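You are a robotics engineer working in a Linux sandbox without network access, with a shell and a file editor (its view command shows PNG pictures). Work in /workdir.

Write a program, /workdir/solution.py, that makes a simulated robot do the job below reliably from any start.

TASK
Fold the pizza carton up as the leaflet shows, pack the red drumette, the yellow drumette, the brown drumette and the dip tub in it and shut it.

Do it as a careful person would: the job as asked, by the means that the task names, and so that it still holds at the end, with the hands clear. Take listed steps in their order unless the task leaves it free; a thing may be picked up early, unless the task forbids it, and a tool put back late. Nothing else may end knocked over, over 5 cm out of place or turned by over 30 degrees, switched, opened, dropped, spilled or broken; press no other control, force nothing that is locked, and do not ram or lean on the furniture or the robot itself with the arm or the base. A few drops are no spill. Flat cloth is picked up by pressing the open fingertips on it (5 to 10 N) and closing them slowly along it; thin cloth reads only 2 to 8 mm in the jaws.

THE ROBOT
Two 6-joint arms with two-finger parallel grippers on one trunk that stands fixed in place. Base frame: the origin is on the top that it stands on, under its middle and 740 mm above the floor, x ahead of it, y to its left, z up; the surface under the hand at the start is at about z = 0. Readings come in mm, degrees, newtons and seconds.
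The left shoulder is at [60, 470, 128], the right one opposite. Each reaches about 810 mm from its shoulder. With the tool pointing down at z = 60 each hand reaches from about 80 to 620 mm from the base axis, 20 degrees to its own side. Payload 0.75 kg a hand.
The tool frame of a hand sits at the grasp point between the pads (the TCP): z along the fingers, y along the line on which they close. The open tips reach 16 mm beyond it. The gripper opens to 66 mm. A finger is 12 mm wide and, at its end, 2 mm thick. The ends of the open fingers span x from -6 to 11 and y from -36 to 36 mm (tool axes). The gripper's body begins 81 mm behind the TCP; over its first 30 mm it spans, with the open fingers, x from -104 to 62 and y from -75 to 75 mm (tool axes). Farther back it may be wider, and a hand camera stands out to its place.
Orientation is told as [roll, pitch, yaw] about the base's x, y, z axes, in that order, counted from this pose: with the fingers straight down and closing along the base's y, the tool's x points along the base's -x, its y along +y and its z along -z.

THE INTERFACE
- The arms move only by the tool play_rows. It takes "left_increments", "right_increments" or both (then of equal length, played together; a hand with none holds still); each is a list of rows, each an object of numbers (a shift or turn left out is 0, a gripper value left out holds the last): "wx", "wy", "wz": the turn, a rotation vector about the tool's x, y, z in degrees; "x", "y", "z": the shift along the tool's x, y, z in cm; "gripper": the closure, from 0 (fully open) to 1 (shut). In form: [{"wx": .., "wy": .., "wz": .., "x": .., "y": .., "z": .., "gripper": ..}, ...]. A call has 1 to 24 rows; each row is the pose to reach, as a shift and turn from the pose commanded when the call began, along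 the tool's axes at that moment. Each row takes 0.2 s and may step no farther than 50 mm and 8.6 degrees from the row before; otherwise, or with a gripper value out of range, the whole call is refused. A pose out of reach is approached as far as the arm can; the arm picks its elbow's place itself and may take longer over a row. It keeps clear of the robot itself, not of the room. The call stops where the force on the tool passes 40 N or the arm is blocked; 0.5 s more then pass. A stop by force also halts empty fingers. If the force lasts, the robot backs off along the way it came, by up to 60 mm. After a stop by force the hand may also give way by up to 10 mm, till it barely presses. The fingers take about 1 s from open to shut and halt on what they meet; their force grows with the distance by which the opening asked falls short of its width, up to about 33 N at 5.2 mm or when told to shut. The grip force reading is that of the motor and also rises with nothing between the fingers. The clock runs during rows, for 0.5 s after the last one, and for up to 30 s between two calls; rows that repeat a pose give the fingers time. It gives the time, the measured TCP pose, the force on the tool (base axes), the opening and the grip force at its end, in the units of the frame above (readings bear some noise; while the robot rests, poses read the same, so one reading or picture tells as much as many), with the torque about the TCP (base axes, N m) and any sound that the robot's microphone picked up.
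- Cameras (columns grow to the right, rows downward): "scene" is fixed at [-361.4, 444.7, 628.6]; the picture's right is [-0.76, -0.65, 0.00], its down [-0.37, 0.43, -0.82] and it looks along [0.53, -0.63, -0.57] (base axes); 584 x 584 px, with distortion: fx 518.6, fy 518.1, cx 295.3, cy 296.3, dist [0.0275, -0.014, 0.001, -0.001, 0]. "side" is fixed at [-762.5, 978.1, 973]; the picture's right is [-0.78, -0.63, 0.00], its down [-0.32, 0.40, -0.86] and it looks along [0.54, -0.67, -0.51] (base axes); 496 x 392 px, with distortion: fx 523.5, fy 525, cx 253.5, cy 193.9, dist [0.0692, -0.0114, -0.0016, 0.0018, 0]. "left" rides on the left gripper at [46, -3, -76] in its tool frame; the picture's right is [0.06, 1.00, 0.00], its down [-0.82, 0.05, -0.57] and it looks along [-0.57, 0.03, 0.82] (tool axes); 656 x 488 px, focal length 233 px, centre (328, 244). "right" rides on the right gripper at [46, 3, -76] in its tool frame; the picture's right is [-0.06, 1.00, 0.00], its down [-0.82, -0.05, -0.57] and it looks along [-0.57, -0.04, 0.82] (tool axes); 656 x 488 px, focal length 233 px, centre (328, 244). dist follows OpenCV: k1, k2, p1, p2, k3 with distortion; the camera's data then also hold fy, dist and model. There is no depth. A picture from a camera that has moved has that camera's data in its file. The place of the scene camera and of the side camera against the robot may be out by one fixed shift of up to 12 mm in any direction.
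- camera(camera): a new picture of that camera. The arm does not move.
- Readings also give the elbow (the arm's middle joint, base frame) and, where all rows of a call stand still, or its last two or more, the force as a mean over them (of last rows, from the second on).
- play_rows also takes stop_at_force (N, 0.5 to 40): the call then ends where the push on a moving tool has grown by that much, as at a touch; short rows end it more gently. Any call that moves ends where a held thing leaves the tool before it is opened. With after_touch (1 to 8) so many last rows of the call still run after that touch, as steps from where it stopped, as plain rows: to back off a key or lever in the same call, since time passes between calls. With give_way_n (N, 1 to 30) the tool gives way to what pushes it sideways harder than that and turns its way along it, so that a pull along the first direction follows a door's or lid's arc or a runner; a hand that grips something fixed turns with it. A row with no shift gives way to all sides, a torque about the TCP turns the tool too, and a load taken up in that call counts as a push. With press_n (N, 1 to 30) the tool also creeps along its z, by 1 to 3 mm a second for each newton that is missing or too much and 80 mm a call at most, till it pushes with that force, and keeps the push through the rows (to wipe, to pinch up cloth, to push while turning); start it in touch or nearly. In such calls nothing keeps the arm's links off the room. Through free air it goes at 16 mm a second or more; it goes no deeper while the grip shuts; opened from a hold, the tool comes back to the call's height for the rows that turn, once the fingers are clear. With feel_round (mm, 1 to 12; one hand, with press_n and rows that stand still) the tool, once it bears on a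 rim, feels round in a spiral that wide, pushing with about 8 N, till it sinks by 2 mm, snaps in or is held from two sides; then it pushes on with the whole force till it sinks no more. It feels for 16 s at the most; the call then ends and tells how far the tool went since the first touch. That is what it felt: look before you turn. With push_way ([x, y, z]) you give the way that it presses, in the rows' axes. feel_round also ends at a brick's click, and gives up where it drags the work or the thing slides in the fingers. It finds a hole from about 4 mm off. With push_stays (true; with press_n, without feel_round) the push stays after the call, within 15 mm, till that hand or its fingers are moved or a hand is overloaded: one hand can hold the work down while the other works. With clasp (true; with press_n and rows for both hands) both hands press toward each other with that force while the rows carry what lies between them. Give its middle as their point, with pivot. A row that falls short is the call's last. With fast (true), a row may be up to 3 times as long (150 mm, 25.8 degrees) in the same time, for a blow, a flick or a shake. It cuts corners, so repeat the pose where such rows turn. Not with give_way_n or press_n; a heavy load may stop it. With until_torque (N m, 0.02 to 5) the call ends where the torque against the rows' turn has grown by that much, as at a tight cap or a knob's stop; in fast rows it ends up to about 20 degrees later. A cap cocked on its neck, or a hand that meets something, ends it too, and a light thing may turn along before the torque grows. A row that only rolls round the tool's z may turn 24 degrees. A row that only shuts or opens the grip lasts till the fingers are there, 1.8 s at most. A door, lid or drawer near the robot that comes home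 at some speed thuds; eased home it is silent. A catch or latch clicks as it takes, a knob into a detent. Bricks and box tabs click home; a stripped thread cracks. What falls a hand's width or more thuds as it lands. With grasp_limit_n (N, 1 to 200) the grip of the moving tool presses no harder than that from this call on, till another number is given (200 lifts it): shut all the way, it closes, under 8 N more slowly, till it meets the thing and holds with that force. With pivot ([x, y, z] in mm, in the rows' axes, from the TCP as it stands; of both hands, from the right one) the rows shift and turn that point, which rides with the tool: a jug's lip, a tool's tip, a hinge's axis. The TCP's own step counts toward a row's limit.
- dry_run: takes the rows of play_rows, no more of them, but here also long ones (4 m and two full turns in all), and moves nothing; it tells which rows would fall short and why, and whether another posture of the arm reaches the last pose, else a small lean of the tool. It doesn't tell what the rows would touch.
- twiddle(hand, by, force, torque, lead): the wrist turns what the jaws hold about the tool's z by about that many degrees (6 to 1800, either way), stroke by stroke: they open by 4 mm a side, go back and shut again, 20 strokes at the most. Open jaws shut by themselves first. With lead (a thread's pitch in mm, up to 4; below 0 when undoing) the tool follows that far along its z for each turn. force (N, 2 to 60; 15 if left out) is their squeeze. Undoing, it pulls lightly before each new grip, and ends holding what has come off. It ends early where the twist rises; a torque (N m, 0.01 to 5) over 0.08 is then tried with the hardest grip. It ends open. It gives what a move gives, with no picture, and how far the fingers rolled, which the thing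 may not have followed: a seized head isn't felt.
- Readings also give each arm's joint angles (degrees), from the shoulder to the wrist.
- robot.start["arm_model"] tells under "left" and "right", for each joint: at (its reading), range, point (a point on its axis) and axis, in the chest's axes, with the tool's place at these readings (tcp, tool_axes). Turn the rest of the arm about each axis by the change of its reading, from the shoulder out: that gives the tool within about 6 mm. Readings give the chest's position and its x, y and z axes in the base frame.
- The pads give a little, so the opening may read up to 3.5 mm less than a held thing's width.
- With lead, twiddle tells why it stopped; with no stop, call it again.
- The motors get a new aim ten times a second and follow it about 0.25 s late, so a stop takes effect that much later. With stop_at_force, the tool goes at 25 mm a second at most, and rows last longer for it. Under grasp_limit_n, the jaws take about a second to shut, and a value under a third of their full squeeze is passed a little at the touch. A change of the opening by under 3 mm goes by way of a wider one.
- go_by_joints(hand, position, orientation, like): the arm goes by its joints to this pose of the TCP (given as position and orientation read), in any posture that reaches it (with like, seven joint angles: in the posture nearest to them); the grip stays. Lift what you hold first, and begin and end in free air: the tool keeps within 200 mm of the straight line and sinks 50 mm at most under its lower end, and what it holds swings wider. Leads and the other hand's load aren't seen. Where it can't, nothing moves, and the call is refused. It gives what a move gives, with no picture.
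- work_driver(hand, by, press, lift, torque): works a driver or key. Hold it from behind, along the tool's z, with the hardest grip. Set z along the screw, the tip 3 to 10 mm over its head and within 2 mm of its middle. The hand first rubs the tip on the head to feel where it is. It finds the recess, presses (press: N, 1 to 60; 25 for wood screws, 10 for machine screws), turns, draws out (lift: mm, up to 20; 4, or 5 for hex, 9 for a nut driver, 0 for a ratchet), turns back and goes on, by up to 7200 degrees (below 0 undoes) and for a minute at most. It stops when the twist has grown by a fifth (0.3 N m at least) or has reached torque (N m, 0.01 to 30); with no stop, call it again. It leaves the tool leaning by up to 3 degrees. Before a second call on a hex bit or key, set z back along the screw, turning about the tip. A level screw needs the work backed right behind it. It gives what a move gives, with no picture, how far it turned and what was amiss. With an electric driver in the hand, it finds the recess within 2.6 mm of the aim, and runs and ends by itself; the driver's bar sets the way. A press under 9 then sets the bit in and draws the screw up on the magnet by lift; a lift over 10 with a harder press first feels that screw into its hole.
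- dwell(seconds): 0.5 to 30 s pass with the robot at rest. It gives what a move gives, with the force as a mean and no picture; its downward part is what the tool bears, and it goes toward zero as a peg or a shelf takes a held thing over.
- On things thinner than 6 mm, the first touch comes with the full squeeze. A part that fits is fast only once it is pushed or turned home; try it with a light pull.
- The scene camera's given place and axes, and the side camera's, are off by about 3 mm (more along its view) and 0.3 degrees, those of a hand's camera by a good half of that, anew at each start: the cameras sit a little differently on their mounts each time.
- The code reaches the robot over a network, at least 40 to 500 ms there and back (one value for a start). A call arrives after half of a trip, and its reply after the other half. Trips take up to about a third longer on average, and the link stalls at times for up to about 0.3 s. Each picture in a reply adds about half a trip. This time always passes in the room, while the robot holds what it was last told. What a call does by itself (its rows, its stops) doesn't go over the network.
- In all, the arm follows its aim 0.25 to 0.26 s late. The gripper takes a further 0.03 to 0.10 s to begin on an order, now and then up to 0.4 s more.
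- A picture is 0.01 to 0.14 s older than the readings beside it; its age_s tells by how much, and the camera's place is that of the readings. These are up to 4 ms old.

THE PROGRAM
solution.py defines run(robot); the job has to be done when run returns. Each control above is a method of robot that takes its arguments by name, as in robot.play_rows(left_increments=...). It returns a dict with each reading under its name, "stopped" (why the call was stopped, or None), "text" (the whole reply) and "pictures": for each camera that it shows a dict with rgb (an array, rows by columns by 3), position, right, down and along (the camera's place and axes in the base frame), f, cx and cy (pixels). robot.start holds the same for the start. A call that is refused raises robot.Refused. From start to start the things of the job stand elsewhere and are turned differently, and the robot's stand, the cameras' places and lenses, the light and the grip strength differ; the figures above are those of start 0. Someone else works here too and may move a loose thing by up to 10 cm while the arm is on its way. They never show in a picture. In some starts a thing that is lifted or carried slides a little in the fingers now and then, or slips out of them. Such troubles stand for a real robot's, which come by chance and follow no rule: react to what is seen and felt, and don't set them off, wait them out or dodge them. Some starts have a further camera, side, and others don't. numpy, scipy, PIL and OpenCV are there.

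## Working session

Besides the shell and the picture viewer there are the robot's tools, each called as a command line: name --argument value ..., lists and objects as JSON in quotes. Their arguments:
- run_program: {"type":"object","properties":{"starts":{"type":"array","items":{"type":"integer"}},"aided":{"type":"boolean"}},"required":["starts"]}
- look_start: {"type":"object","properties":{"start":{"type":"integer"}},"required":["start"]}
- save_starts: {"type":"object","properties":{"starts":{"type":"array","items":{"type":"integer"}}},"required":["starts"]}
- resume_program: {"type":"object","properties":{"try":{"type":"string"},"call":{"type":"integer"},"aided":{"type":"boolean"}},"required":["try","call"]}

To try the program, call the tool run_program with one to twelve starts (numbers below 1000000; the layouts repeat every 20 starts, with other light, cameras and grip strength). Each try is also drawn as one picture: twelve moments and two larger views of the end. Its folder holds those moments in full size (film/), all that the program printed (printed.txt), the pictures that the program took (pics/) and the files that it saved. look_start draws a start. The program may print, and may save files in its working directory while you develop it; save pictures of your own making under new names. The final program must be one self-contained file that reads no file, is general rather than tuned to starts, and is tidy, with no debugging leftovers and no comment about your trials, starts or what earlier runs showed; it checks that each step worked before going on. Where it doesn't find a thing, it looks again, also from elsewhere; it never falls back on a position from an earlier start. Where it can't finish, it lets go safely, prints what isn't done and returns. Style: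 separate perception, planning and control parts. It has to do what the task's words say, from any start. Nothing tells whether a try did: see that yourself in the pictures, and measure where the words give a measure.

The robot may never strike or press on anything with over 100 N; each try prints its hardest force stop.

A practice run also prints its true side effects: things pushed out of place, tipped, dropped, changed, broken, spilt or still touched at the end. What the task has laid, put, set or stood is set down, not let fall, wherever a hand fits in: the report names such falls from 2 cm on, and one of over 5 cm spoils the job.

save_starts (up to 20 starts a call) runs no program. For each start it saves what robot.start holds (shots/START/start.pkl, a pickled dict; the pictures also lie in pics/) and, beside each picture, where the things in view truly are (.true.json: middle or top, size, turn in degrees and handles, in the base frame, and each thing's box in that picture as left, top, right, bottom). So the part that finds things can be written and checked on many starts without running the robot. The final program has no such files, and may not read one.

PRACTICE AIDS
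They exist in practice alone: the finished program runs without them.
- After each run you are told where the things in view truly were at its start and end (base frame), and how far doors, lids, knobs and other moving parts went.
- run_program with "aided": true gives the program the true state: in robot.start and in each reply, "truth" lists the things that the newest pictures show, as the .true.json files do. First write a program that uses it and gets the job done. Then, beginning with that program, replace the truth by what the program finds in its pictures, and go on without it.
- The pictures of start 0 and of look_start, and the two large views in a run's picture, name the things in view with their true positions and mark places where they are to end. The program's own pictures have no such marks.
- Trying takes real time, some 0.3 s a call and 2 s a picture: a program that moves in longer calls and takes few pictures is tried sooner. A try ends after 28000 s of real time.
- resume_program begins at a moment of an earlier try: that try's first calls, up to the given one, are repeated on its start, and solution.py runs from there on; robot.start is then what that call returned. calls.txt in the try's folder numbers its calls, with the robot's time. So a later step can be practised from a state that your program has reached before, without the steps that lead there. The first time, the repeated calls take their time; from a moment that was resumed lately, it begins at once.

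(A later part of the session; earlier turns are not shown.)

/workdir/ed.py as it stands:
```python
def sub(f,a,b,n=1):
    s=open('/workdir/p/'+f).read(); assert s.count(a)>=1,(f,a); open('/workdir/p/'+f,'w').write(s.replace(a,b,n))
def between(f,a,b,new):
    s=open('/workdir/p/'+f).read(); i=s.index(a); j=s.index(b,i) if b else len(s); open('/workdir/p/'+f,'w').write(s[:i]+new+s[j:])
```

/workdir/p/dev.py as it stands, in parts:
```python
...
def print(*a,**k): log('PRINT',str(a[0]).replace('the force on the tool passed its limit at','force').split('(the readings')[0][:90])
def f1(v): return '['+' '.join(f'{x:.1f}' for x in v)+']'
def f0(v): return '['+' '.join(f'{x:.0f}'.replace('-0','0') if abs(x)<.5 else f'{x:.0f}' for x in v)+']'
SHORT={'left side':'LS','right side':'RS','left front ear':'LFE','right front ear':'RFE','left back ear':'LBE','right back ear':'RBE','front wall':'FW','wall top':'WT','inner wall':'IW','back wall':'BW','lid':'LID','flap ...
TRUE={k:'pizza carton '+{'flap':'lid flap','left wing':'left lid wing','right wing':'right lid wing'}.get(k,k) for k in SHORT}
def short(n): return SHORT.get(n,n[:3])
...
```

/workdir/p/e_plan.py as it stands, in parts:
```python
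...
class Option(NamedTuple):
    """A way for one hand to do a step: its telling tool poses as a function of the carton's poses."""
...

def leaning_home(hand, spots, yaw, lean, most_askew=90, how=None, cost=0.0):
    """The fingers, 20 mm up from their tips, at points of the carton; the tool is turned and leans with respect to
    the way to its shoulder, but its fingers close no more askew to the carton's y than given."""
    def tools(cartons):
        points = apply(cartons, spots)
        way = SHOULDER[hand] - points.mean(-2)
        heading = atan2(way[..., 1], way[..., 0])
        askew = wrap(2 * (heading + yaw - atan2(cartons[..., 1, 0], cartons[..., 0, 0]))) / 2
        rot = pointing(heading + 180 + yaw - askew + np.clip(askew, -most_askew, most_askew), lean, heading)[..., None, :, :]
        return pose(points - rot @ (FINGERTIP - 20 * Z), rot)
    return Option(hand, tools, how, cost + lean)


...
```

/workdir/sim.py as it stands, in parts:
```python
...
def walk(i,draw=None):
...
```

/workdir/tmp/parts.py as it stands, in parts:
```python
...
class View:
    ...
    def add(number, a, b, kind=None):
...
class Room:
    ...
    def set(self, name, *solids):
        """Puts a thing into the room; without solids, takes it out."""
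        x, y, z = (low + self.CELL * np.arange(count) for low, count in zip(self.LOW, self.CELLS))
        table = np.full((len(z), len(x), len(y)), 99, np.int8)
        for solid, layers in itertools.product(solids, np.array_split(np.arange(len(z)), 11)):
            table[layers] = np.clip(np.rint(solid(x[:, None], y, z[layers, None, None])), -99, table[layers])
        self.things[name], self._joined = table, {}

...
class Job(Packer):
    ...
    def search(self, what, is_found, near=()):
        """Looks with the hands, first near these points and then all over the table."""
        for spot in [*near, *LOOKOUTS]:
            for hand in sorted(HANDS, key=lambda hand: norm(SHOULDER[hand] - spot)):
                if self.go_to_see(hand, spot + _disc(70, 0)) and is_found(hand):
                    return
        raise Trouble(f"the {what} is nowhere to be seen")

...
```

```bash
cd /workdir && cat > e.py <<'E'
from ed import *
sub('e_plan.py','most_askew=90, how=None, cost=0.0):','most_askew, how=None):')
sub('e_plan.py','return Option(hand, tools, how, cost + lean)','return Option(hand, tools, how, lean)')
E
python3 e.py; cat p/[a-z]_*.py > tmp/final.py; python3 - <<'E'
import re,ast,collections
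s=open('/workdir/tmp/final.py').read(); t=ast.parse(s); words=collections.Counter(re.findall(r'\w+',s))
names=set()
for n in ast.walk(t):
    if isinstance(n,(ast.FunctionDef,ast.ClassDef)): names.add(n.name)
    elif isinstance(n,ast.Name) and isinstance(n.ctx,ast.Store): names.add(n.id)
    elif isinstance(n,ast.alias): names.add((n.asname or n.name).split('.')[0])
    elif isinstance(n,ast.Attribute) and isinstance(n.ctx,ast.Store): names.add(n.attr)
print([n for n in names if words[n]<2]); print(len(s.splitlines()),max(map(len,s.splitlines())))
print([l for l in s.splitlines() if re.search(r'\b(trial|start \d|run \d|debug|TODO|open\()',l)])
E
(OMP_NUM_THREADS=1 timeout 500 python3 mock.py 15 18 9 > tmp/m1.txt 2>&1 & sleep 2; OMP_NUM_THREADS=1 timeout 500 python3 mock.py 6 > tmp/m2.txt 2>&1 & sleep 2;  wait); cat tmp/m1.txt tmp/m2.txt; sed -n 1,45p tmp/final.py
```

```text
['run']
2770 156
[]
15 25s 450 LS~[90 -145 180] RS[60 35 90] RS[60 35 90] RS[60 35 95] RS[90 35 95] IW[90 50 105] RBE[195 35 105] LW[195 35 140] RW[195 50 165] RW[195 50 160] flap[225 5 135] flap[225 -10 135] BW[225 -10 130]
18 21s 456 LS~[15 -190 174] RS[60 35 90] RS[60 35 90] RS[90 35 95] RFE[75 5 95] LFE[60 -10 85] IW[180 -10 85] LW[315 -25 95] LW[315 -25 95] RW[345 20 85] RW[360 5 85] RW[360 5 80] flap[360 5 65] BW[270 20 60] BD[210 5 35] lid[180 5 25]
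9 40s 421 RS[210 95 120] RS[225 110 120] LFE[195 80 125] IW[195 80 100] LBE[210 95 100] RW[210 110 -5] LW[195 125 -40]
6 79s 464 gapmin left 176 117 LS~[15 -175 165] RS[15 35 165] RS[15 170 210] RS[15 170 235] RS[225 170 250] RFE[240 125 280] IW[225 140 295] RBE[195 80 295] RW[195 95 295] BW[225 65 325] RD[405 65 300] gapmin left 69 34 RD[405 65 275] lid[330 20 285] lid[195 -10 290]
"""Folds the pizza carton, packs the three drumettes and the dip tub in it and shuts it.

Parts: geometry, models (arm and carton), perception, planning, control, skills, the job.
Lengths are in mm, angles in degrees, forces in N; poses are 4x4 matrices.
"""
import contextlib
import functools
import itertools
import math
import re
from typing import Callable, NamedTuple

import cv2
import numpy as np
from numpy.lib.stride_tricks import sliding_window_view
from scipy import ndimage, sparse
from scipy.sparse import csgraph
from scipy.spatial import cKDTree
from scipy.spatial.distance import cdist
from scipy.spatial.transform import Rotation

# ======================================================================================
# Geometry
# ======================================================================================

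inv = np.linalg.inv
norm = np.linalg.norm
X, Y, Z = np.eye(3)


def sin(deg):
    return np.sin(np.radians(deg))


def cos(deg):
    return np.cos(np.radians(deg))


def atan2(y, x):
    return np.degrees(np.arctan2(y, x))


def wrap(deg):
    return (deg + 180.0) % 360.0 - 180.0
```

```bash
cd /workdir && cat p/[a-z]_*.py > solution.py && python3 -m py_compile solution.py && cp solution.py tmp/v1.py && rm -rf p_old8 && cp -r p p_old8
```

```text
(no output)
```

run_program --starts '[200,201,202,203,204,205,206,207,208,209]' --aided false

```text
start 200: the program ran to its end; ended at 1186 s after 600 calls; force stops 0; side effects: none; picture: runs/104_start200/film.png
truly, at the start (base frame, mm): pizza carton middle [32.0, -186.0, 2.0], turned 175.0 degrees; red drumette middle [246.0, 200.0, 18.0], turned 30.0 degrees; pizza carton inside top [31.0, -188.0, 3.0], turned 175.0 degrees; yellow drumette middle [281.0, 148.0, 19.0], turned -148.0 degrees; brown drumette middle [315.0, 98.0, 18.0], turned 38.0 degrees; dip tub middle [302.0, -92.0, 17.0], turned 98.0 degrees; leaflet middle [476.0, -276.0, 133.0], turned -93.0 degrees; oblong dish middle [281.0, 149.0, 6.0], turned 34.0 degrees; pizza carton left side middle [147.0, -197.0, 2.0], turned to 0.0 degrees (shut 90.0, open 0.0); pizza carton left front ear middle [157.0, -85.0, 2.0], turned to -0.0 degrees (shut 90.0, open 0.0); pizza carton left back ear middle [136.0, -307.0, 2.0], turned to 0.0 degrees (shut 90.0, open 0.0); pizza carton inner wall middle [47.0, -22.0, 2.0], turned to -0.0 degrees (shut 90.0, open 0.0); pizza carton wall top middle [45.0, -48.0, 2.0], turned to -0.0 degrees (shut 90.0, open 0.0); pizza carton left lid wing middle [116.0, -414.0, 2.0], turned to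 0.0 degrees (shut 90.0, open 0.0); pizza carton front wall middle [42.0, -76.0, 2.0], turned to -0.0 degrees (shut 90.0, open 0.0); pizza carton back wall middle [21.0, -296.0, 2.0], turned to -0.0 degrees (shut 90.0, open 0.0)
truly, at the end (base frame, mm): pizza carton middle [213.0, -83.0, 2.0], turned 175.0 degrees; red drumette middle [257.0, -68.0, 17.0], turned -95.0 degrees; pizza carton inside top [213.0, -85.0, 3.0], turned 175.0 degrees; yellow drumette middle [211.0, -62.0, 18.0], turned 84.0 degrees; brown drumette middle [166.0, -61.0, 17.0], turned -96.0 degrees; dip tub middle [181.0, -129.0, 20.0], turned 94.0 degrees; oblong dish middle [281.0, 149.0, 6.0], turned 34.0 degrees; pizza carton wall top middle [219.0, 0.0, 50.0], turned to 88.3 degrees (shut 90.0, open 0.0); pizza carton front wall middle [220.0, 3.0, 26.0], turned to 89.4 degrees (shut 90.0, open 0.0); pizza carton right front ear middle [157.0, 5.0, 26.0], turned to 89.6 degrees (shut 90.0, open 0.0); pizza carton inner wall middle [219.0, -4.0, 26.0], turned to 90.9 degrees (shut 90.0, open 0.0); pizza carton lid flap middle [219.0, -7.0, 23.0], turned to 88.2 degrees (shut 90.0, open 0.0); pizza carton left front ear middle [282.0, -5.0, 26.0], turned to 89.6 degrees (shut 90.0, open 0.0)
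truly, parts that move: pizza carton left side turns from 90 (shut) to 0 (open) degrees: 0 at the start, 0 to 131.7 on the way, 89.4 at the end; pizza carton left front ear turns from 90 (shut) to 0 (open) degrees: -0 at the start, -0.1 to 117.6 on the way, 89.6 at the end; pizza carton left back ear turns from 90 (shut) to 0 (open) degrees: 0 at the start, 0 to 89.8 on the way, 89.8 at the end; pizza carton inner wall turns from 90 (shut) to 0 (open) degrees: -0 at the start, -0 to 109.4 on the way, 90.9 at the end; pizza carton wall top turns from 90 (shut) to 0 (open) degrees: -0 at the start, -0 to 98 on the way, 88.3 at the end; pizza carton left lid wing turns from 90 (shut) to 0 (open) degrees: 0 at the start, 0 to 172 on the way, 95.3 at the end; pizza carton front wall turns from 90 (shut) to 0 (open) degrees: -0 at the start, -0 to 99.9 on the way, 89.4 at the end; pizza carton back wall turns from 90 (shut) to 0 (open) degrees: -0 at the start, -0.5 to 90.5 on the way, 90.3 at the end
The carton is folded, packed and shut.

start 201: the program ran to its end; ended at 1299 s after 589 calls; force stops 0; side effects: none; picture: runs/104_start201/film.png
truly, at the start (base frame, mm): pizza carton middle [56.0, -229.0, 2.0], turned -162.0 degrees; red drumette middle [343.0, 180.0, 18.0], turned 24.0 degrees; pizza carton inside top [57.0, -231.0, 3.0], turned -162.0 degrees; yellow drumette middle [372.0, 125.0, 19.0], turned -154.0 degrees; brown drumette middle [401.0, 71.0, 18.0], turned 32.0 degrees; dip tub middle [139.0, 93.0, 17.0], turned -139.0 degrees; leaflet middle [477.0, -301.0, 133.0], turned -79.0 degrees; oblong dish middle [372.0, 125.0, 6.0], turned 28.0 degrees; pizza carton left back ear middle [200.0, -298.0, 2.0], turned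 to 0.0 degrees (shut 90.0, open 0.0); pizza carton left lid wing middle [224.0, -405.0, 2.0], turned to 0.0 degrees (shut 90.0, open 0.0); pizza carton left front ear middle [131.0, -87.0, 2.0], turned to -0.0 degrees (shut 90.0, open 0.0); pizza carton left side middle [166.0, -193.0, 2.0], turned to 0.0 degrees (shut 90.0, open 0.0); pizza carton back wall middle [90.0, -334.0, 2.0], turned to -0.0 degrees (shut 90.0, open 0.0); pizza carton lid middle [123.0, -435.0, 2.0], turned to 0.0 degrees (shut 90.0, open 0.0); pizza carton lid flap middle [154.0, -531.0, 2.0], turned to 0.0 degrees (shut 90.0, open 0.0); pizza carton inner wall middle [5.0, -72.0, 2.0], turned to 0.0 degrees (shut 90.0, open 0.0)
truly, at the end (base frame, mm): pizza carton middle [212.0, -49.0, 2.0], turned -168.0 degrees; red drumette middle [254.0, -25.0, 17.0], turned -78.0 degrees; pizza carton inside top [212.0, -51.0, 3.0], turned -168.0 degrees; yellow drumette middle [209.0, -24.0, 18.0], turned 100.0 degrees; brown drumette middle [164.0, -43.0, 17.0], turned -75.0 degrees; dip tub middle [198.0, -103.0, 20.0], turned 142.0 degrees; pizza carton wall top middle [194.0, 33.0, 50.0], turned to 87.5 degrees (shut 90.0, open 0.0); oblong dish middle [372.0, 125.0, 6.0], turned 28.0 degrees; pizza carton left front ear middle [255.0, 46.0, 26.0], turned to 89.6 degrees (shut 90.0, open 0.0); pizza carton front wall middle [193.0, 36.0, 26.0], turned to 89.4 degrees (shut 90.0, open 0.0); pizza carton inner wall middle [195.0, 29.0, 26.0], turned to 91.7 degrees (shut 90.0, open 0.0); pizza carton lid flap middle [196.0, 25.0, 27.0], turned to 86.2 degrees (shut 90.0, open 0.0); pizza carton right front ear middle [133.0, 20.0, 26.0], turned to 89.6 degrees (shut 90.0, open 0.0); pizza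 carton left side middle [301.0, -30.0, 26.0], turned to 89.3 degrees (shut 90.0, open 0.0); pizza carton lid middle [213.0, -56.0, 48.0], turned to 93.5 degrees (shut 90.0, open 0.0); pizza carton left lid wing middle [296.0, -35.0, 30.0], turned to 95.2 degrees (shut 90.0, open 0.0)
truly, parts that move: pizza carton left back ear turns from 90 (shut) to 0 (open) degrees: 0 at the start, -0.5 to 90.8 on the way, 89.6 at the end; pizza carton left lid wing turns from 90 (shut) to 0 (open) degrees: 0 at the start, 0 to 172 on the way, 95.2 at the end; pizza carton left front ear turns from 90 (shut) to 0 (open) degrees: -0 at the start, -0 to 133 on the way, 89.6 at the end; pizza carton left side turns from 90 (shut) to 0 (open) degrees: 0 at the start, 0 to 131.3 on the way, 89.3 at the end; pizza carton back wall turns from 90 (shut) to 0 (open) degrees: -0 at the start, -0.4 to 88.4 on the way, 87.5 at the end; pizza carton lid turns from 90 (shut) to 0 (open) degrees: 0 at the start, -1.2 to 93.5 on the way, 93.5 at the end; pizza carton lid flap turns from 90 (shut) to 0 (open) degrees: 0 at the start, 0 to 106.2 on the way, 86.2 at the end; pizza carton inner wall turns from 90 (shut) to 0 (open) degrees: 0 at the start, 0 to 110.1 on the way, 91.7 at the end
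The carton is folded, packed and shut.

start 202: the program ran to its end; ended at 1050 s after 572 calls; force stops 0; side effects: none; picture: runs/104_start202/film.png
truly, at the start (base frame, mm): pizza carton middle [94.0, -239.0, 2.0], turned -162.0 degrees; red drumette middle [275.0, 386.0, 18.0], turned -31.0 degrees; pizza carton inside top [95.0, -241.0, 3.0], turned -162.0 degrees; yellow drumette middle [246.0, 331.0, 19.0], turned 151.0 degrees; brown drumette middle [219.0, 276.0, 18.0], turned -23.0 degrees; dip tub middle [238.0, 18.0, 17.0], turned -55.0 degrees; leaflet middle [452.0, -141.0, 133.0], turned -93.0 degrees; pizza carton left front ear middle [171.0, -97.0, 2.0], turned to -0.0 degrees (shut 90.0, open 0.0); pizza carton left side middle [205.0, -205.0, 2.0], turned to 0.0 degrees (shut 90.0, open 0.0); oblong dish middle [247.0, 331.0, 6.0], turned -27.0 degrees; pizza carton inner wall middle [45.0, -82.0, 2.0], turned to 0.0 degrees (shut 90.0, open 0.0); pizza carton wall top middle [53.0, -108.0, 2.0], turned to -0.0 degrees (shut 90.0, open 0.0); pizza carton front wall middle [61.0, -134.0, 2.0], turned to -0.0 degrees (shut 90.0, open 0.0); pizza carton left back ear middle [238.0, -310.0, 2.0], turned to 0.0 degrees (shut 90.0, open 0.0); pizza carton right front ear middle [-50.0, -167.0, 2.0], turned to -0.0 degrees (shut 90.0, open 0.0); pizza carton back wall middle [128.0, -345.0, 2.0], turned to -0.0 degrees (shut 90.0, open 0.0)
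truly, at the end (base frame, mm): pizza carton middle [229.0, -53.0, 2.0], turned -178.0 degrees; pizza carton inside top [229.0, -55.0, 3.0], turned -178.0 degrees; brown drumette middle [181.0, -35.0, 17.0], turned -84.0 degrees; dip tub middle [205.0, -103.0, 20.0], turned -83.0 degrees; oblong dish middle [247.0, 331.0, 6.0], turned -27.0 degrees; pizza carton wall top middle [226.0, 31.0, 50.0], turned to 88.8 degrees (shut 90.0, open 0.0); pizza carton front wall middle [226.0, 34.0, 26.0], turned to 89.4 degrees (shut 90.0, open 0.0); pizza carton inner wall middle [226.0, 27.0, 26.0], turned to 90.3 degrees (shut 90.0, open 0.0); pizza carton right front ear middle [163.0, 28.0, 26.0], turned to 89.6 degrees (shut 90.0, open 0.0); pizza carton left front ear middle [288.0, 33.0, 26.0], turned to 89.6 degrees (shut 90.0, open 0.0); pizza carton lid flap middle [226.0, 22.0, 26.0], turned to 85.9 degrees (shut 90.0, open 0.0)
truly, parts that move: pizza carton left front ear turns from 90 (shut) to 0 (open) degrees: -0 at the start, -0 to 111.1 on the way, 89.6 at the end; pizza carton left side turns from 90 (shut) to 0 (open) degrees: 0 at the start, 0 to 129.8 on the way, 89.4 at the end; pizza carton inner wall turns from 90 (shut) to 0 (open) degrees: 0 at the start, 0 to 108.9 on the way, 90.3 at the end; pizza carton wall top turns from 90 (shut) to 0 (open) degrees: -0 at the start, -0.1 to 98.3 on the way, 88.8 at the end; pizza carton front wall turns from 90 (shut) to 0 (open) degrees: -0 at the start, -0 to 96.1 on the way, 89.4 at the end; pizza carton left back ear turns from 90 (shut) to 0 (open) degrees: 0 at the start, -0.3 to 89.9 on the way, 89.5 at the end; pizza carton right front ear turns from 90 (shut) to 0 (open) degrees: -0 at the start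, -0 to 127.3 on the way, 89.6 at the end; pizza carton back wall turns from 90 (shut) to 0 (open) degrees: -0 at the start, -0.4 to 87.8 on the way, 87.5 at the end
The carton is folded, packed and shut.

start 203: the program ran to its end; ended at 1078 s after 589 calls; force stops 0; side effects: none; picture: runs/104_start203/film.png
truly, at the start (base frame, mm): pizza carton middle [135.0, -239.0, 2.0], turned 179.0 degrees; red drumette middle [171.0, 93.0, 18.0], turned 101.0 degrees; pizza carton inside top [135.0, -241.0, 3.0], turned 179.0 degrees; yellow drumette middle [231.0, 108.0, 19.0], turned -77.0 degrees; brown drumette middle [290.0, 124.0, 18.0], turned 109.0 degrees; dip tub middle [333.0, -114.0, 17.0], turned -118.0 degrees; oblong dish middle [231.0, 108.0, 6.0], turned 105.0 degrees; pizza carton left front ear middle [252.0, -128.0, 2.0], turned to -0.0 degrees (shut 90.0, open 0.0); leaflet middle [551.0, -169.0, 133.0], turned -110.0 degrees; pizza carton inner wall middle [137.0, -74.0, 2.0], turned to 0.0 degrees (shut 90.0, open 0.0); pizza carton left side middle [251.0, -240.0, 2.0], turned to 0.0 degrees (shut 90.0, open 0.0); pizza carton wall top middle [136.0, -101.0, 2.0], turned to -0.0 degrees (shut 90.0, open 0.0); pizza carton front wall middle [136.0, -129.0, 2.0], turned to -0.0 degrees (shut 90.0, open 0.0); pizza carton left back ear middle [249.0, -351.0, 2.0], turned to 0.0 degrees (shut 90.0, open 0.0); pizza carton back wall middle [134.0, -350.0, 2.0], turned to -0.0 degrees (shut 90.0, open 0.0); pizza carton left lid wing middle [238.0, -460.0, 2.0], turned to 0.0 degrees (shut 90.0, open 0.0)
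truly, at the end (base frame, mm): pizza carton middle [304.0, -83.0, 2.0], turned -175.0 degrees; red drumette middle [349.0, -56.0, 17.0], turned -84.0 degrees; pizza carton inside top [304.0, -85.0, 3.0], turned -175.0 degrees; brown drumette middle [254.0, -63.0, 17.0], turned -88.0 degrees; dip tub middle [283.0, -132.0, 20.0], turned 127.0 degrees; oblong dish middle [230.0, 108.0, 6.0], turned 105.0 degrees; pizza carton wall top middle [296.0, 0.0, 50.0], turned to 90.5 degrees (shut 90.0, open 0.0); pizza carton right front ear middle [234.0, -6.0, 26.0], turned to 89.6 degrees (shut 90.0, open 0.0); pizza carton front wall middle [296.0, 3.0, 26.0], turned to 89.4 degrees (shut 90.0, open 0.0); pizza carton inner wall middle [296.0, -4.0, 26.0], turned to 88.7 degrees (shut 90.0, open 0.0); pizza carton lid flap middle [297.0, -8.0, 26.0], turned to 87.9 degrees (shut 90.0, open 0.0); pizza carton left front ear middle [358.0, 5.0, 26.0], turned to 89.6 degrees (shut 90.0, open 0.0)
truly, parts that move: pizza carton left front ear turns from 90 (shut) to 0 (open) degrees: -0 at the start, -0.4 to 112 on the way, 89.6 at the end; pizza carton inner wall turns from 90 (shut) to 0 (open) degrees: 0 at the start, 0 to 109.5 on the way, 88.7 at the end; pizza carton left side turns from 90 (shut) to 0 (open) degrees: 0 at the start, 0 to 132.5 on the way, 89.3 at the end; pizza carton wall top turns from 90 (shut) to 0 (open) degrees: -0 at the start, -0 to 98.7 on the way, 90.5 at the end; pizza carton front wall turns from 90 (shut) to 0 (open) degrees: -0 at the start, -0 to 98.3 on the way, 89.4 at the end; pizza carton left back ear turns from 90 (shut) to 0 (open) degrees: 0 at the start, -0.7 to 89.5 on the way, 89.5 at the end; pizza carton back wall turns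 from 90 (shut) to 0 (open) degrees: -0 at the start, -1.4 to 89.7 on the way, 89.2 at the end; pizza carton left lid wing turns from 90 (shut) to 0 (open) degrees: 0 at the start, 0 to 172 on the way, 94.2 at the end
The carton is folded, packed and shut.

start 204: the program ran to its end; ended at 1175 s after 573 calls; force stops 0; side effects: none; picture: runs/104_start204/film.png
truly, at the start (base frame, mm): pizza carton middle [124.0, -210.0, 2.0], turned 151.0 degrees; red drumette middle [113.0, 234.0, 18.0], turned -21.0 degrees; pizza carton inside top [123.0, -212.0, 3.0], turned 151.0 degrees; yellow drumette middle [95.0, 175.0, 19.0], turned 161.0 degrees; brown drumette middle [78.0, 116.0, 18.0], turned -13.0 degrees; dip tub middle [271.0, 67.0, 17.0], turned 92.0 degrees; pizza carton left front ear middle [280.0, -168.0, 2.0], turned to -0.0 degrees (shut 90.0, open 0.0); leaflet middle [491.0, -135.0, 133.0], turned -103.0 degrees; pizza carton left side middle [226.0, -266.0, 2.0], turned to 0.0 degrees (shut 90.0, open 0.0); pizza carton front wall middle [178.0, -113.0, 2.0], turned to -0.0 degrees (shut 90.0, open 0.0); pizza carton wall top middle [191.0, -89.0, 2.0], turned to -0.0 degrees (shut 90.0, open 0.0); pizza carton inner wall middle [204.0, -66.0, 2.0], turned to 0.0 degrees (shut 90.0, open 0.0); pizza carton left back ear middle [172.0, -363.0, 2.0], turned to 0.0 degrees (shut 90.0, open 0.0); pizza carton right front ear middle [77.0, -56.0, 2.0], turned to -0.0 degrees (shut 90.0, open 0.0); oblong dish middle [95.0, 175.0, 6.0], turned -17.0 degrees; pizza carton back wall middle [71.0, -307.0, 2.0], turned to -0.0 degrees (shut 90.0, open 0.0)
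truly, at the end (base frame, mm): pizza carton middle [259.0, -62.0, 2.0], turned 176.0 degrees; red drumette middle [307.0, -47.0, 17.0], turned -93.0 degrees; pizza carton inside top [259.0, -63.0, 3.0], turned 176.0 degrees; yellow drumette middle [262.0, -40.0, 18.0], turned 85.0 degrees; brown drumette middle [215.0, -40.0, 17.0], turned -91.0 degrees; dip tub middle [230.0, -111.0, 20.0], turned -2.0 degrees; oblong dish middle [95.0, 175.0, 6.0], turned -17.0 degrees; pizza carton wall top middle [266.0, 22.0, 50.0], turned to 88.3 degrees (shut 90.0, open 0.0); pizza carton right front ear middle [203.0, 26.0, 26.0], turned to 89.6 degrees (shut 90.0, open 0.0); pizza carton front wall middle [266.0, 25.0, 26.0], turned to 89.4 degrees (shut 90.0, open 0.0); pizza carton inner wall middle [265.0, 18.0, 26.0], turned to 90.9 degrees (shut 90.0, open 0.0); pizza carton lid flap middle [265.0, 14.0, 27.0], turned to 87.9 degrees (shut 90.0, open 0.0); pizza carton left front ear middle [328.0, 17.0, 26.0], turned to 89.6 degrees (shut 90.0, open 0.0)
truly, parts that move: pizza carton left front ear turns from 90 (shut) to 0 (open) degrees: -0 at the start, -0 to 121 on the way, 89.6 at the end; pizza carton left side turns from 90 (shut) to 0 (open) degrees: 0 at the start, 0 to 132.1 on the way, 89.3 at the end; pizza carton front wall turns from 90 (shut) to 0 (open) degrees: -0 at the start, -0 to 97.9 on the way, 89.4 at the end; pizza carton wall top turns from 90 (shut) to 0 (open) degrees: -0 at the start, -0 to 98.4 on the way, 88.3 at the end; pizza carton inner wall turns from 90 (shut) to 0 (open) degrees: 0 at the start, 0 to 110.1 on the way, 90.9 at the end; pizza carton left back ear turns from 90 (shut) to 0 (open) degrees: 0 at the start, -0.6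 to 89.7 on the way, 89.5 at the end; pizza carton right front ear turns from 90 (shut) to 0 (open) degrees: -0 at the start, -0.1 to 118.3 on the way, 89.6 at the end; pizza carton back wall turns from 90 (shut) to 0 (open) degrees: -0 at the start, -0.5 to 90.2 on the way, 88.9 at the end
The carton is folded, packed and shut.

start 205: the program ran to its end; ended at 1071 s after 597 calls; force stops 0; side effects: none; picture: runs/104_start205/film.png
truly, at the start (base frame, mm): pizza carton middle [79.0, -215.0, 2.0], turned 145.0 degrees; red drumette middle [259.0, 73.0, 18.0], turned 126.0 degrees; pizza carton inside top [78.0, -217.0, 3.0], turned 145.0 degrees; yellow drumette middle [307.0, 113.0, 19.0], turned -52.0 degrees; brown drumette middle [353.0, 153.0, 18.0], turned 134.0 degrees; dip tub middle [315.0, -160.0, 17.0], turned -85.0 degrees; oblong dish middle [306.0, 113.0, 6.0], turned 130.0 degrees; pizza carton inner wall middle [174.0, -80.0, 2.0], turned to -0.0 degrees (shut 90.0, open 0.0); pizza carton wall top middle [158.0, -102.0, 2.0], turned to -0.0 degrees (shut 90.0, open 0.0); pizza carton front wall middle [143.0, -125.0, 2.0], turned to -0.0 degrees (shut 90.0, open 0.0); pizza carton left front ear middle [238.0, -190.0, 2.0], turned to -0.0 degrees (shut 90.0, open 0.0); leaflet middle [494.0, -266.0, 133.0], turned -92.0 degrees; pizza carton left side middle [173.0, -282.0, 2.0], turned to 0.0 degrees (shut 90.0, open 0.0); pizza carton right front ear middle [49.0, -57.0, 2.0], turned to -0.0 degrees (shut 90.0, open 0.0); pizza carton left back ear middle [110.0, -372.0, 2.0], turned to 0.0 degrees (shut 90.0, open 0.0); pizza carton right side middle [-16.0, -149.0, 2.0], turned to 0.0 degrees (shut 90.0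, open 0.0)
truly, at the end (base frame, mm): pizza carton middle [222.0, -111.0, 2.0], turned 179.0 degrees; pizza carton inside top [222.0, -112.0, 3.0], turned 179.0 degrees; yellow drumette middle [221.0, -87.0, 18.0], turned 91.0 degrees; brown drumette middle [173.0, -86.0, 17.0], turned 90.0 degrees; dip tub middle [208.0, -160.0, 20.0], turned -80.0 degrees; oblong dish middle [306.0, 113.0, 6.0], turned 130.0 degrees; pizza carton wall top middle [223.0, -27.0, 50.0], turned to 89.7 degrees (shut 90.0, open 0.0); pizza carton front wall middle [223.0, -24.0, 26.0], turned to 89.4 degrees (shut 90.0, open 0.0); pizza carton right front ear middle [160.0, -26.0, 26.0], turned to 89.6 degrees (shut 90.0, open 0.0); pizza carton inner wall middle [223.0, -31.0, 26.0], turned to 89.5 degrees (shut 90.0, open 0.0); pizza carton lid flap middle [223.0, -35.0, 27.0], turned to 86.0 degrees (shut 90.0, open 0.0); pizza carton left front ear middle [285.0, -28.0, 26.0], turned to 89.6 degrees (shut 90.0, open 0.0)
truly, parts that move: pizza carton inner wall turns from 90 (shut) to 0 (open) degrees: -0 at the start, -0 to 110.1 on the way, 89.5 at the end; pizza carton wall top turns from 90 (shut) to 0 (open) degrees: -0 at the start, -0 to 97.7 on the way, 89.7 at the end; pizza carton front wall turns from 90 (shut) to 0 (open) degrees: -0 at the start, -0 to 98.7 on the way, 89.4 at the end; pizza carton left front ear turns from 90 (shut) to 0 (open) degrees: -0 at the start, -0.1 to 129.6 on the way, 89.6 at the end; pizza carton left side turns from 90 (shut) to 0 (open) degrees: 0 at the start, 0 to 131.6 on the way, 89.4 at the end; pizza carton right front ear turns from 90 (shut) to 0 (open) degrees: -0 at the start, -0.1 to 119.8 on the way, 89.6 at the end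; pizza carton left back ear turns from 90 (shut) to 0 (open) degrees: 0 at the start, -0.6 to 89.5 on the way, 89.4 at the end; pizza carton right side turns from 90 (shut) to 0 (open) degrees: 0 at the start, 0 to 132.4 on the way, 89.4 at the end
The carton is folded, packed and shut.

start 206: the program ran to its end; ended at 1150 s after 625 calls; force stops 7, the hardest at 60 N; side effects: none; picture: runs/104_start206/film.png
truly, at the start (base frame, mm): pizza carton middle [9.0, -194.0, 2.0], turned 164.0 degrees; red drumette middle [102.0, 170.0, 18.0], turned 95.0 degrees; pizza carton inside top [8.0, -195.0, 3.0], turned 164.0 degrees; yellow drumette middle [164.0, 179.0, 19.0], turned -83.0 degrees; brown drumette middle [224.0, 189.0, 18.0], turned 103.0 degrees; dip tub middle [301.0, 50.0, 17.0], turned 42.0 degrees; pizza carton left front ear middle [150.0, -117.0, 2.0], turned to -0.0 degrees (shut 90.0, open 0.0); leaflet middle [371.0, -299.0, 133.0], turned -77.0 degrees; pizza carton inner wall middle [53.0, -35.0, 2.0], turned to -0.0 degrees (shut 90.0, open 0.0); oblong dish middle [163.0, 180.0, 6.0], turned 99.0 degrees; pizza carton left side middle [120.0, -225.0, 2.0], turned to 0.0 degrees (shut 90.0, open 0.0); pizza carton front wall middle [39.0, -87.0, 2.0], turned to -0.0 degrees (shut 90.0, open 0.0); pizza carton left back ear middle [90.0, -331.0, 2.0], turned to 0.0 degrees (shut 90.0, open 0.0); pizza carton right front ear middle [-72.0, -54.0, 2.0], turned to -0.0 degrees (shut 90.0, open 0.0)
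truly, at the end (base frame, mm): pizza carton middle [393.0, 66.0, 2.0], turned -60.0 degrees; red drumette middle [127.0, 188.0, 18.0], turned 92.0 degrees; pizza carton inside top [394.0, 67.0, 3.0], turned -60.0 degrees; yellow drumette middle [169.0, 174.0, 19.0], turned -109.0 degrees; brown drumette middle [251.0, 204.0, 18.0], turned 100.0 degrees; dip tub middle [222.0, -400.0, 17.0], turned -168.0 degrees; oblong dish middle [188.0, 196.0, 6.0], turned 96.0 degrees; pizza carton left side middle [347.0, 146.0, 26.0], turned to 89.1 degrees (shut 90.0, open 0.0); pizza carton left front ear middle [289.0, 79.0, 26.0], turned to 89.6 degrees (shut 90.0, open 0.0); pizza carton left back ear middle [434.0, 165.0, 26.0], turned to 86.2 degrees (shut 90.0, open 0.0); pizza carton left lid wing middle [519.0, 237.0, 81.0], turned to 95.2 degrees (shut 90.0, open 0.0); pizza carton wall top middle [320.0, 25.0, 50.0], turned to 87.7 degrees (shut 90.0, open 0.0); pizza carton inner wall middle [323.0, 27.0, 26.0], turned to 91.4 degrees (shut 90.0, open 0.0); pizza carton front wall middle [317.0, 23.0, 26.0], turned to 89.4 degrees (shut 90.0, open 0.0); leaflet middle [371.0, -299.0, 133.0], turned -77.0 degrees; pizza carton back wall middle [486.0, 120.0, 13.0], turned to 29.1 degrees (shut 90.0, open 0.0)
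truly, parts that move: pizza carton left front ear turns from 90 (shut) to 0 (open) degrees: -0 at the start, -0 to 114.1 on the way, 89.6 at the end; pizza carton inner wall turns from 90 (shut) to 0 (open) degrees: -0 at the start, -0 to 108.9 on the way, 91.4 at the end; pizza carton left side turns from 90 (shut) to 0 (open) degrees: 0 at the start, 0 to 126.1 on the way, 89.1 at the end; pizza carton front wall turns from 90 (shut) to 0 (open) degrees: -0 at the start, -0.1 to 99.8 on the way, 89.4 at the end; pizza carton left back ear turns from 90 (shut) to 0 (open) degrees: 0 at the start, 0 to 87.4 on the way, 86.2 at the end; pizza carton right front ear turns from 90 (shut) to 0 (open) degrees: -0 at the start, -0.1 to 141.9 on the way, 89.6 at the end; pizza carton back wall turns from 90 (shut) to 0 (open) degrees: -0 at the start, -0.2 to 62.5 on the way, 29.1 at the end; pizza carton right side turns from 90 (shut) to 0 (open) degrees: 0 at the start, 0 to 131.5 on the way, 89.1 at the end
moving the dish: stopped in row 5 (left hand): the force on the tool passed its limit at 47 N (the readings are from after the stop); the commanded pose is now the measured one
moving the dish: stopped in row 6 (left hand): the force on the tool passed its limit at 46 N (the readings are from after the stop); the commanded pose is now the measured one
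moving the dish: stopped in row 6 (left hand): the force on the tool passed its limit at 50 N (the readings are from after the stop); the commanded pose is now the measured one
returning the dish: moving the dish: no success in 4 tries
moving the dish: stopped in row 6 (left hand): the force on the tool passed its limit at 46 N (the readings are from after the stop); the commanded pose is now the measured one
moving the dish: stopped in row 6 (left hand): the force on the tool passed its limit at 60 N (the readings are from after the stop); the commanded pose is now the measured one
moving the dish: stopped in row 9 (left hand): the force on the tool passed its limit at 56 N (the readings are from after the stop); the commanded pose is now the measured one
moving the dish: stopped in row 8 (left hand): the force on the tool passed its limit at 41 N (the readings are from after the stop); the commanded pose is now the measured one
returning the dish: moving the dish: no success in 4 tries
Giving up. returning the dish: no success in 2 tries
Not done: red drumette, yellow drumette, brown drumette, dip tub, lid.

start 207: the program ran to its end; ended at 1348 s after 636 calls; force stops 0; side effects: none; picture: runs/104_start207/film.png
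truly, at the start (base frame, mm): pizza carton middle [30.0, -199.0, 2.0], turned 176.0 degrees; red drumette middle [225.0, 168.0, 18.0], turned 72.0 degrees; pizza carton inside top [30.0, -201.0, 3.0], turned 176.0 degrees; yellow drumette middle [285.0, 151.0, 19.0], turned -106.0 degrees; brown drumette middle [344.0, 137.0, 18.0], turned 80.0 degrees; dip tub middle [280.0, -161.0, 17.0], turned -22.0 degrees; oblong dish middle [284.0, 152.0, 6.0], turned 76.0 degrees; leaflet middle [515.0, -167.0, 133.0], turned -92.0 degrees; pizza carton left front ear middle [153.0, -95.0, 2.0], turned to -0.0 degrees (shut 90.0, open 0.0); pizza carton left side middle [145.0, -207.0, 2.0], turned to 0.0 degrees (shut 90.0, open 0.0); pizza carton left back ear middle [137.0, -317.0, 2.0], turned to 0.0 degrees (shut 90.0, open 0.0); pizza carton inner wall middle [42.0, -34.0, 2.0], turned to -0.0 degrees (shut 90.0, open 0.0); pizza carton wall top middle [40.0, -61.0, 2.0], turned to -0.0 degrees (shut 90.0, open 0.0); pizza carton left lid wing middle [120.0, -425.0, 2.0], turned to 0.0 degrees (shut 90.0, open 0.0); pizza carton front wall middle [38.0, -88.0, 2.0], turned to -0.0 degrees (shut 90.0, open 0.0); pizza carton back wall middle [22.0, -309.0, 2.0], turned to -0.0 degrees (shut 90.0, open 0.0)
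truly, at the end (base frame, mm): pizza carton middle [255.0, -53.0, 2.0], turned -176.0 degrees; red drumette middle [301.0, -33.0, 17.0], turned -85.0 degrees; pizza carton inside top [255.0, -55.0, 3.0], turned -176.0 degrees; yellow drumette middle [253.0, -34.0, 18.0], turned 93.0 degrees; brown drumette middle [208.0, -38.0, 17.0], turned -83.0 degrees; dip tub middle [234.0, -104.0, 20.0], turned -18.0 degrees; oblong dish middle [284.0, 152.0, 6.0], turned 76.0 degrees; pizza carton wall top middle [249.0, 30.0, 50.0], turned to 89.0 degrees (shut 90.0, open 0.0); pizza carton front wall middle [249.0, 33.0, 26.0], turned to 89.4 degrees (shut 90.0, open 0.0); pizza carton right front ear middle [187.0, 25.0, 26.0], turned to 89.6 degrees (shut 90.0, open 0.0); pizza carton inner wall middle [249.0, 26.0, 26.0], turned to 90.2 degrees (shut 90.0, open 0.0); pizza carton lid flap middle [250.0, 23.0, 26.0], turned to 88.8 degrees (shut 90.0, open 0.0); pizza carton left front ear middle [311.0, 34.0, 26.0], turned to 89.6 degrees (shut 90.0, open 0.0); pizza carton lid middle [255.0, -58.0, 48.0], turned to 91.4 degrees (shut 90.0, open 0.0)
truly, parts that move: pizza carton left front ear turns from 90 (shut) to 0 (open) degrees: -0 at the start, -0.1 to 110.3 on the way, 89.6 at the end; pizza carton left side turns from 90 (shut) to 0 (open) degrees: 0 at the start, 0 to 131.9 on the way, 89.3 at the end; pizza carton left back ear turns from 90 (shut) to 0 (open) degrees: 0 at the start, -0.8 to 89.8 on the way, 89.6 at the end; pizza carton inner wall turns from 90 (shut) to 0 (open) degrees: -0 at the start, -0 to 110.4 on the way, 90.2 at the end; pizza carton wall top turns from 90 (shut) to 0 (open) degrees: -0 at the start, -0 to 98.2 on the way, 89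 at the end; pizza carton left lid wing turns from 90 (shut) to 0 (open) degrees: 0 at the start, 0 to 172 on the way, 95.5 at the end; pizza carton front wall turns from 90 (shut) to 0 (open) degrees: -0 at the start, -0.1 to 95.9 on the way, 89.4 at the end; pizza carton back wall turns from 90 (shut) to 0 (open) degrees: -0 at the start, -1.2 to 90.4 on the way, 90 at the end
The carton is folded, packed and shut.

start 208: the program ran to its end; ended at 1449 s after 692 calls; force stops 1, the hardest at 40 N; side effects: none; picture: runs/104_start208/film.png
truly, at the start (base frame, mm): pizza carton middle [41.0, -270.0, 2.0], turned 177.0 degrees; red drumette middle [153.0, 149.0, 18.0], turned 3.0 degrees; pizza carton inside top [41.0, -272.0, 3.0], turned 177.0 degrees; yellow drumette middle [160.0, 86.0, 19.0], turned -175.0 degrees; brown drumette middle [168.0, 26.0, 18.0], turned 11.0 degrees; dip tub middle [332.0, 21.0, 17.0], turned -18.0 degrees; leaflet middle [423.0, -346.0, 133.0], turned -91.0 degrees; pizza carton left back ear middle [150.0, -386.0, 2.0], turned to 0.0 degrees (shut 90.0, open 0.0); pizza carton left lid wing middle [134.0, -495.0, 2.0], turned to 0.0 degrees (shut 90.0, open 0.0); pizza carton left side middle [156.0, -276.0, 2.0], turned to 0.0 degrees (shut 90.0, open 0.0); pizza carton back wall middle [35.0, -381.0, 2.0], turned to -0.0 degrees (shut 90.0, open 0.0); pizza carton lid middle [29.0, -486.0, 2.0], turned to 0.0 degrees (shut 90.0, open 0.0); pizza carton left front ear middle [162.0, -164.0, 2.0], turned to -0.0 degrees (shut 90.0, open 0.0); pizza carton lid flap middle [23.0, -587.0, 2.0], turned to 0.0 degrees (shut 90.0, open 0.0)
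truly, at the end (base frame, mm): pizza carton middle [391.0, 111.0, 2.0], turned 11.0 degrees; red drumette middle [351.0, 84.0, 17.0], turned 102.0 degrees; pizza carton inside top [391.0, 112.0, 3.0], turned 11.0 degrees; yellow drumette middle [396.0, 90.0, 18.0], turned -81.0 degrees; brown drumette middle [440.0, 102.0, 17.0], turned 106.0 degrees; dip tub middle [409.0, 163.0, 20.0], turned 54.0 degrees; pizza carton left back ear middle [312.0, 180.0, 26.0], turned to 89.7 degrees (shut 90.0, open 0.0); pizza carton back wall middle [374.0, 197.0, 26.0], turned to 87.5 degrees (shut 90.0, open 0.0); oblong dish middle [185.0, 108.0, 6.0], turned 11.0 degrees; pizza carton left lid wing middle [306.0, 99.0, 28.0], turned to 93.2 degrees (shut 90.0, open 0.0); pizza carton left side middle [301.0, 93.0, 26.0], turned to 89.5 degrees (shut 90.0, open 0.0); pizza carton lid middle [390.0, 118.0, 47.0], turned to 94.4 degrees (shut 90.0, open 0.0); pizza carton right back ear middle [439.0, 205.0, 26.0], turned to 89.7 degrees (shut 90.0, open 0.0); pizza carton right lid wing middle [474.0, 131.0, 28.0], turned to 94.9 degrees (shut 90.0, open 0.0); leaflet middle [423.0, -346.0, 133.0], turned -91.0 degrees; pizza carton right side middle [481.0, 128.0, 26.0], turned to 89.5 degrees (shut 90.0, open 0.0)
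truly, parts that move: pizza carton left back ear turns from 90 (shut) to 0 (open) degrees: 0 at the start, -0.4 to 92 on the way, 89.7 at the end; pizza carton left lid wing turns from 90 (shut) to 0 (open) degrees: 0 at the start, 0 to 172 on the way, 93.2 at the end; pizza carton left side turns from 90 (shut) to 0 (open) degrees: 0 at the start, 0 to 132.4 on the way, 89.5 at the end; pizza carton back wall turns from 90 (shut) to 0 (open) degrees: -0 at the start, -0.6 to 89.3 on the way, 87.5 at the end; pizza carton lid turns from 90 (shut) to 0 (open) degrees: 0 at the start, -0.9 to 94.4 on the way, 94.4 at the end; pizza carton left front ear turns from 90 (shut) to 0 (open) degrees: -0 at the start, -0.1 to 114.3 on the way, 89.6 at the end; pizza carton lid flap turns from 90 (shut) to 0 (open) degrees: 0 at the start, 0 to 102.5 on the way, 85.3 at the end; pizza carton front wall turns from 90 (shut) to 0 (open) degrees: -0 at the start, -0 to 97.4 on the way, 89.4 at the end
left side: stopped in row 3 (right hand): the force on the tool passed its limit at 40 N (the readings are from after the stop); the commanded pose is now the measured one
flap: the right hand finds nothing to rest on
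The carton is folded, packed and shut.

start 209: the program ran to its end; ended at 1223 s after 670 calls; force stops 6, the hardest at 42 N; side effects: none; picture: runs/104_start209/film.png
truly, at the start (base frame, mm): pizza carton middle [29.0, -210.0, 2.0], turned 177.0 degrees; red drumette middle [466.0, -69.0, 18.0], turned -90.0 degrees; pizza carton inside top [29.0, -212.0, 3.0], turned 177.0 degrees; yellow drumette middle [404.0, -73.0, 19.0], turned 92.0 degrees; brown drumette middle [343.0, -77.0, 18.0], turned -82.0 degrees; dip tub middle [224.0, 33.0, 17.0], turned -101.0 degrees; leaflet middle [424.0, -451.0, 133.0], turned -100.0 degrees; oblong dish middle [405.0, -73.0, 6.0], turned -86.0 degrees; pizza carton left front ear middle [151.0, -105.0, 2.0], turned to -0.0 degrees (shut 90.0, open 0.0); pizza carton inner wall middle [39.0, -45.0, 2.0], turned to -0.0 degrees (shut 90.0, open 0.0); pizza carton left side middle [144.0, -217.0, 2.0], turned to 0.0 degrees (shut 90.0, open 0.0); pizza carton left lid wing middle [121.0, -435.0, 2.0], turned to 0.0 degrees (shut 90.0, open 0.0); pizza carton wall top middle [37.0, -72.0, 2.0], turned to -0.0 degrees (shut 90.0, open 0.0); pizza carton left back ear middle [138.0, -327.0, 2.0], turned to 0.0 degrees (shut 90.0, open 0.0); pizza carton front wall middle [36.0, -99.0, 2.0], turned to -0.0 degrees (shut 90.0, open 0.0); pizza carton lid middle [16.0, -426.0, 2.0], turned to 0.0 degrees (shut 90.0, open 0.0)
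truly, at the end (base frame, mm): pizza carton middle [193.0, 55.0, 2.0], turned -55.0 degrees; red drumette middle [149.0, 85.0, 17.0], turned -147.0 degrees; pizza carton inside top [194.0, 56.0, 3.0], turned -55.0 degrees; yellow drumette middle [172.0, 41.0, 18.0], turned -144.0 degrees; brown drumette middle [201.0, 4.0, 17.0], turned 34.0 degrees; dip tub middle [245.0, 62.0, 20.0], turned 114.0 degrees; pizza carton left back ear middle [224.0, 156.0, 26.0], turned to 89.5 degrees (shut 90.0, open 0.0); pizza carton left lid wing middle [147.0, 128.0, 29.0], turned to 94.1 degrees (shut 90.0, open 0.0); pizza carton left side middle [140.0, 130.0, 26.0], turned to 89.4 degrees (shut 90.0, open 0.0); pizza carton back wall middle [265.0, 105.0, 26.0], turned to 87.5 degrees (shut 90.0, open 0.0); pizza carton lid middle [199.0, 59.0, 48.0], turned to 93.6 degrees (shut 90.0, open 0.0); leaflet middle [424.0, -451.0, 133.0], turned -100.0 degrees; pizza carton right back ear middle [298.0, 50.0, 26.0], turned to 89.5 degrees (shut 90.0, open 0.0); pizza carton left front ear middle [89.0, 59.0, 26.0], turned to 89.6 degrees (shut 90.0, open 0.0); pizza carton wall top middle [124.0, 7.0, 50.0], turned to 89.9 degrees (shut 90.0, open 0.0); pizza carton lid flap middle [131.0, 12.0, 27.0], turned to 86.1 degrees (shut 90.0, open 0.0)
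truly, parts that move: pizza carton left front ear turns from 90 (shut) to 0 (open) degrees: -0 at the start, -0 to 130.4 on the way, 89.6 at the end; pizza carton inner wall turns from 90 (shut) to 0 (open) degrees: -0 at the start, -0 to 108.8 on the way, 89.2 at the end; pizza carton left side turns from 90 (shut) to 0 (open) degrees: 0 at the start, 0 to 130 on the way, 89.4 at the end; pizza carton left lid wing turns from 90 (shut) to 0 (open) degrees: 0 at the start, 0 to 172 on the way, 94.1 at the end; pizza carton wall top turns from 90 (shut) to 0 (open) degrees: -0 at the start, -0 to 98.8 on the way, 89.9 at the end; pizza carton left back ear turns from 90 (shut) to 0 (open) degrees: 0 at the start, -0.1 to 89.5 on the way, 89.5 at the end; pizza carton front wall turns from 90 (shut) to 0 (open) degrees: -0 at the start, -0 to 100.2 on the way, 89.4 at the end; pizza carton lid turns from 90 (shut) to 0 (open) degrees: 0 at the start, -0.9 to 93.6 on the way, 93.6 at the end
left wing: stopped in row 5 (left hand): the force on the tool passed its limit at 41 N (the readings are from after the stop); the commanded pose is now the measured one
left wing: stopped in row 5 (left hand): the force on the tool passed its limit at 42 N (the readings are from after the stop); the commanded pose is now the measured one
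left wing: stopped in row 5 (left hand): the force on the tool passed its limit at 40 N (the readings are from after the stop); the commanded pose is now the measured one
left wing: stopped in row 5 (left hand): the force on the tool passed its limit at 40 N (the readings are from after the stop); the commanded pose is now the measured one
left wing: stopped in row 2 (left hand): the force on the tool passed its limit at 40 N (the readings are from after the stop); the commanded pose is now the measured one
left wing: stopped in row 5 (left hand): the force on the tool passed its limit at 40 N (the readings are from after the stop); the commanded pose is now the measured one
The carton is folded, packed and shut.
```

```bash
cd /workdir; for d in runs/104_*; do echo $d; cut -c1-150 $d/printed.txt; done
```

```text
runs/104_start200
The carton is folded, packed and shut.
runs/104_start201
The carton is folded, packed and shut.
runs/104_start202
The carton is folded, packed and shut.
runs/104_start203
The carton is folded, packed and shut.
runs/104_start204
The carton is folded, packed and shut.
runs/104_start205
The carton is folded, packed and shut.
runs/104_start206
moving the dish: stopped in row 5 (left hand): the force on the tool passed its limit at 47 N (the readings are from after the stop); the commanded po
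moving the dish: stopped in row 6 (left hand): the force on the tool passed its limit at 46 N (the readings are from after the stop); the commanded po
moving the dish: stopped in row 6 (left hand): the force on the tool passed its limit at 50 N (the readings are from after the stop); the commanded po
returning the dish: moving the dish: no success in 4 tries
moving the dish: stopped in row 6 (left hand): the force on the tool passed its limit at 46 N (the readings are from after the stop); the commanded po
moving the dish: stopped in row 6 (left hand): the force on the tool passed its limit at 60 N (the readings are from after the stop); the commanded po
moving the dish: stopped in row 9 (left hand): the force on the tool passed its limit at 56 N (the readings are from after the stop); the commanded po
moving the dish: stopped in row 8 (left hand): the force on the tool passed its limit at 41 N (the readings are from after the stop); the commanded po
returning the dish: moving the dish: no success in 4 tries
Giving up. returning the dish: no success in 2 tries
Not done: red drumette, yellow drumette, brown drumette, dip tub, lid.
runs/104_start207
The carton is folded, packed and shut.
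runs/104_start208
left side: stopped in row 3 (right hand): the force on the tool passed its limit at 40 N (the readings are from after the stop); the commanded pose is
flap: the right hand finds nothing to rest on
The carton is folded, packed and shut.
runs/104_start209
left wing: stopped in row 5 (left hand): the force on the tool passed its limit at 41 N (the readings are from after the stop); the commanded pose is 
left wing: stopped in row 5 (left hand): the force on the tool passed its limit at 42 N (the readings are from after the stop); the commanded pose is 
left wing: stopped in row 5 (left hand): the force on the tool passed its limit at 40 N (the readings are from after the stop); the commanded pose is 
left wing: stopped in row 5 (left hand): the force on the tool passed its limit at 40 N (the readings are from after the stop); the commanded pose is 
left wing: stopped in row 2 (left hand): the force on the tool passed its limit at 40 N (the readings are from after the stop); the commanded pose is 
left wing: stopped in row 5 (left hand): the force on the tool passed its limit at 40 N (the readings are from after the stop); the commanded pose is 
The carton is folded, packed and shut.
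```

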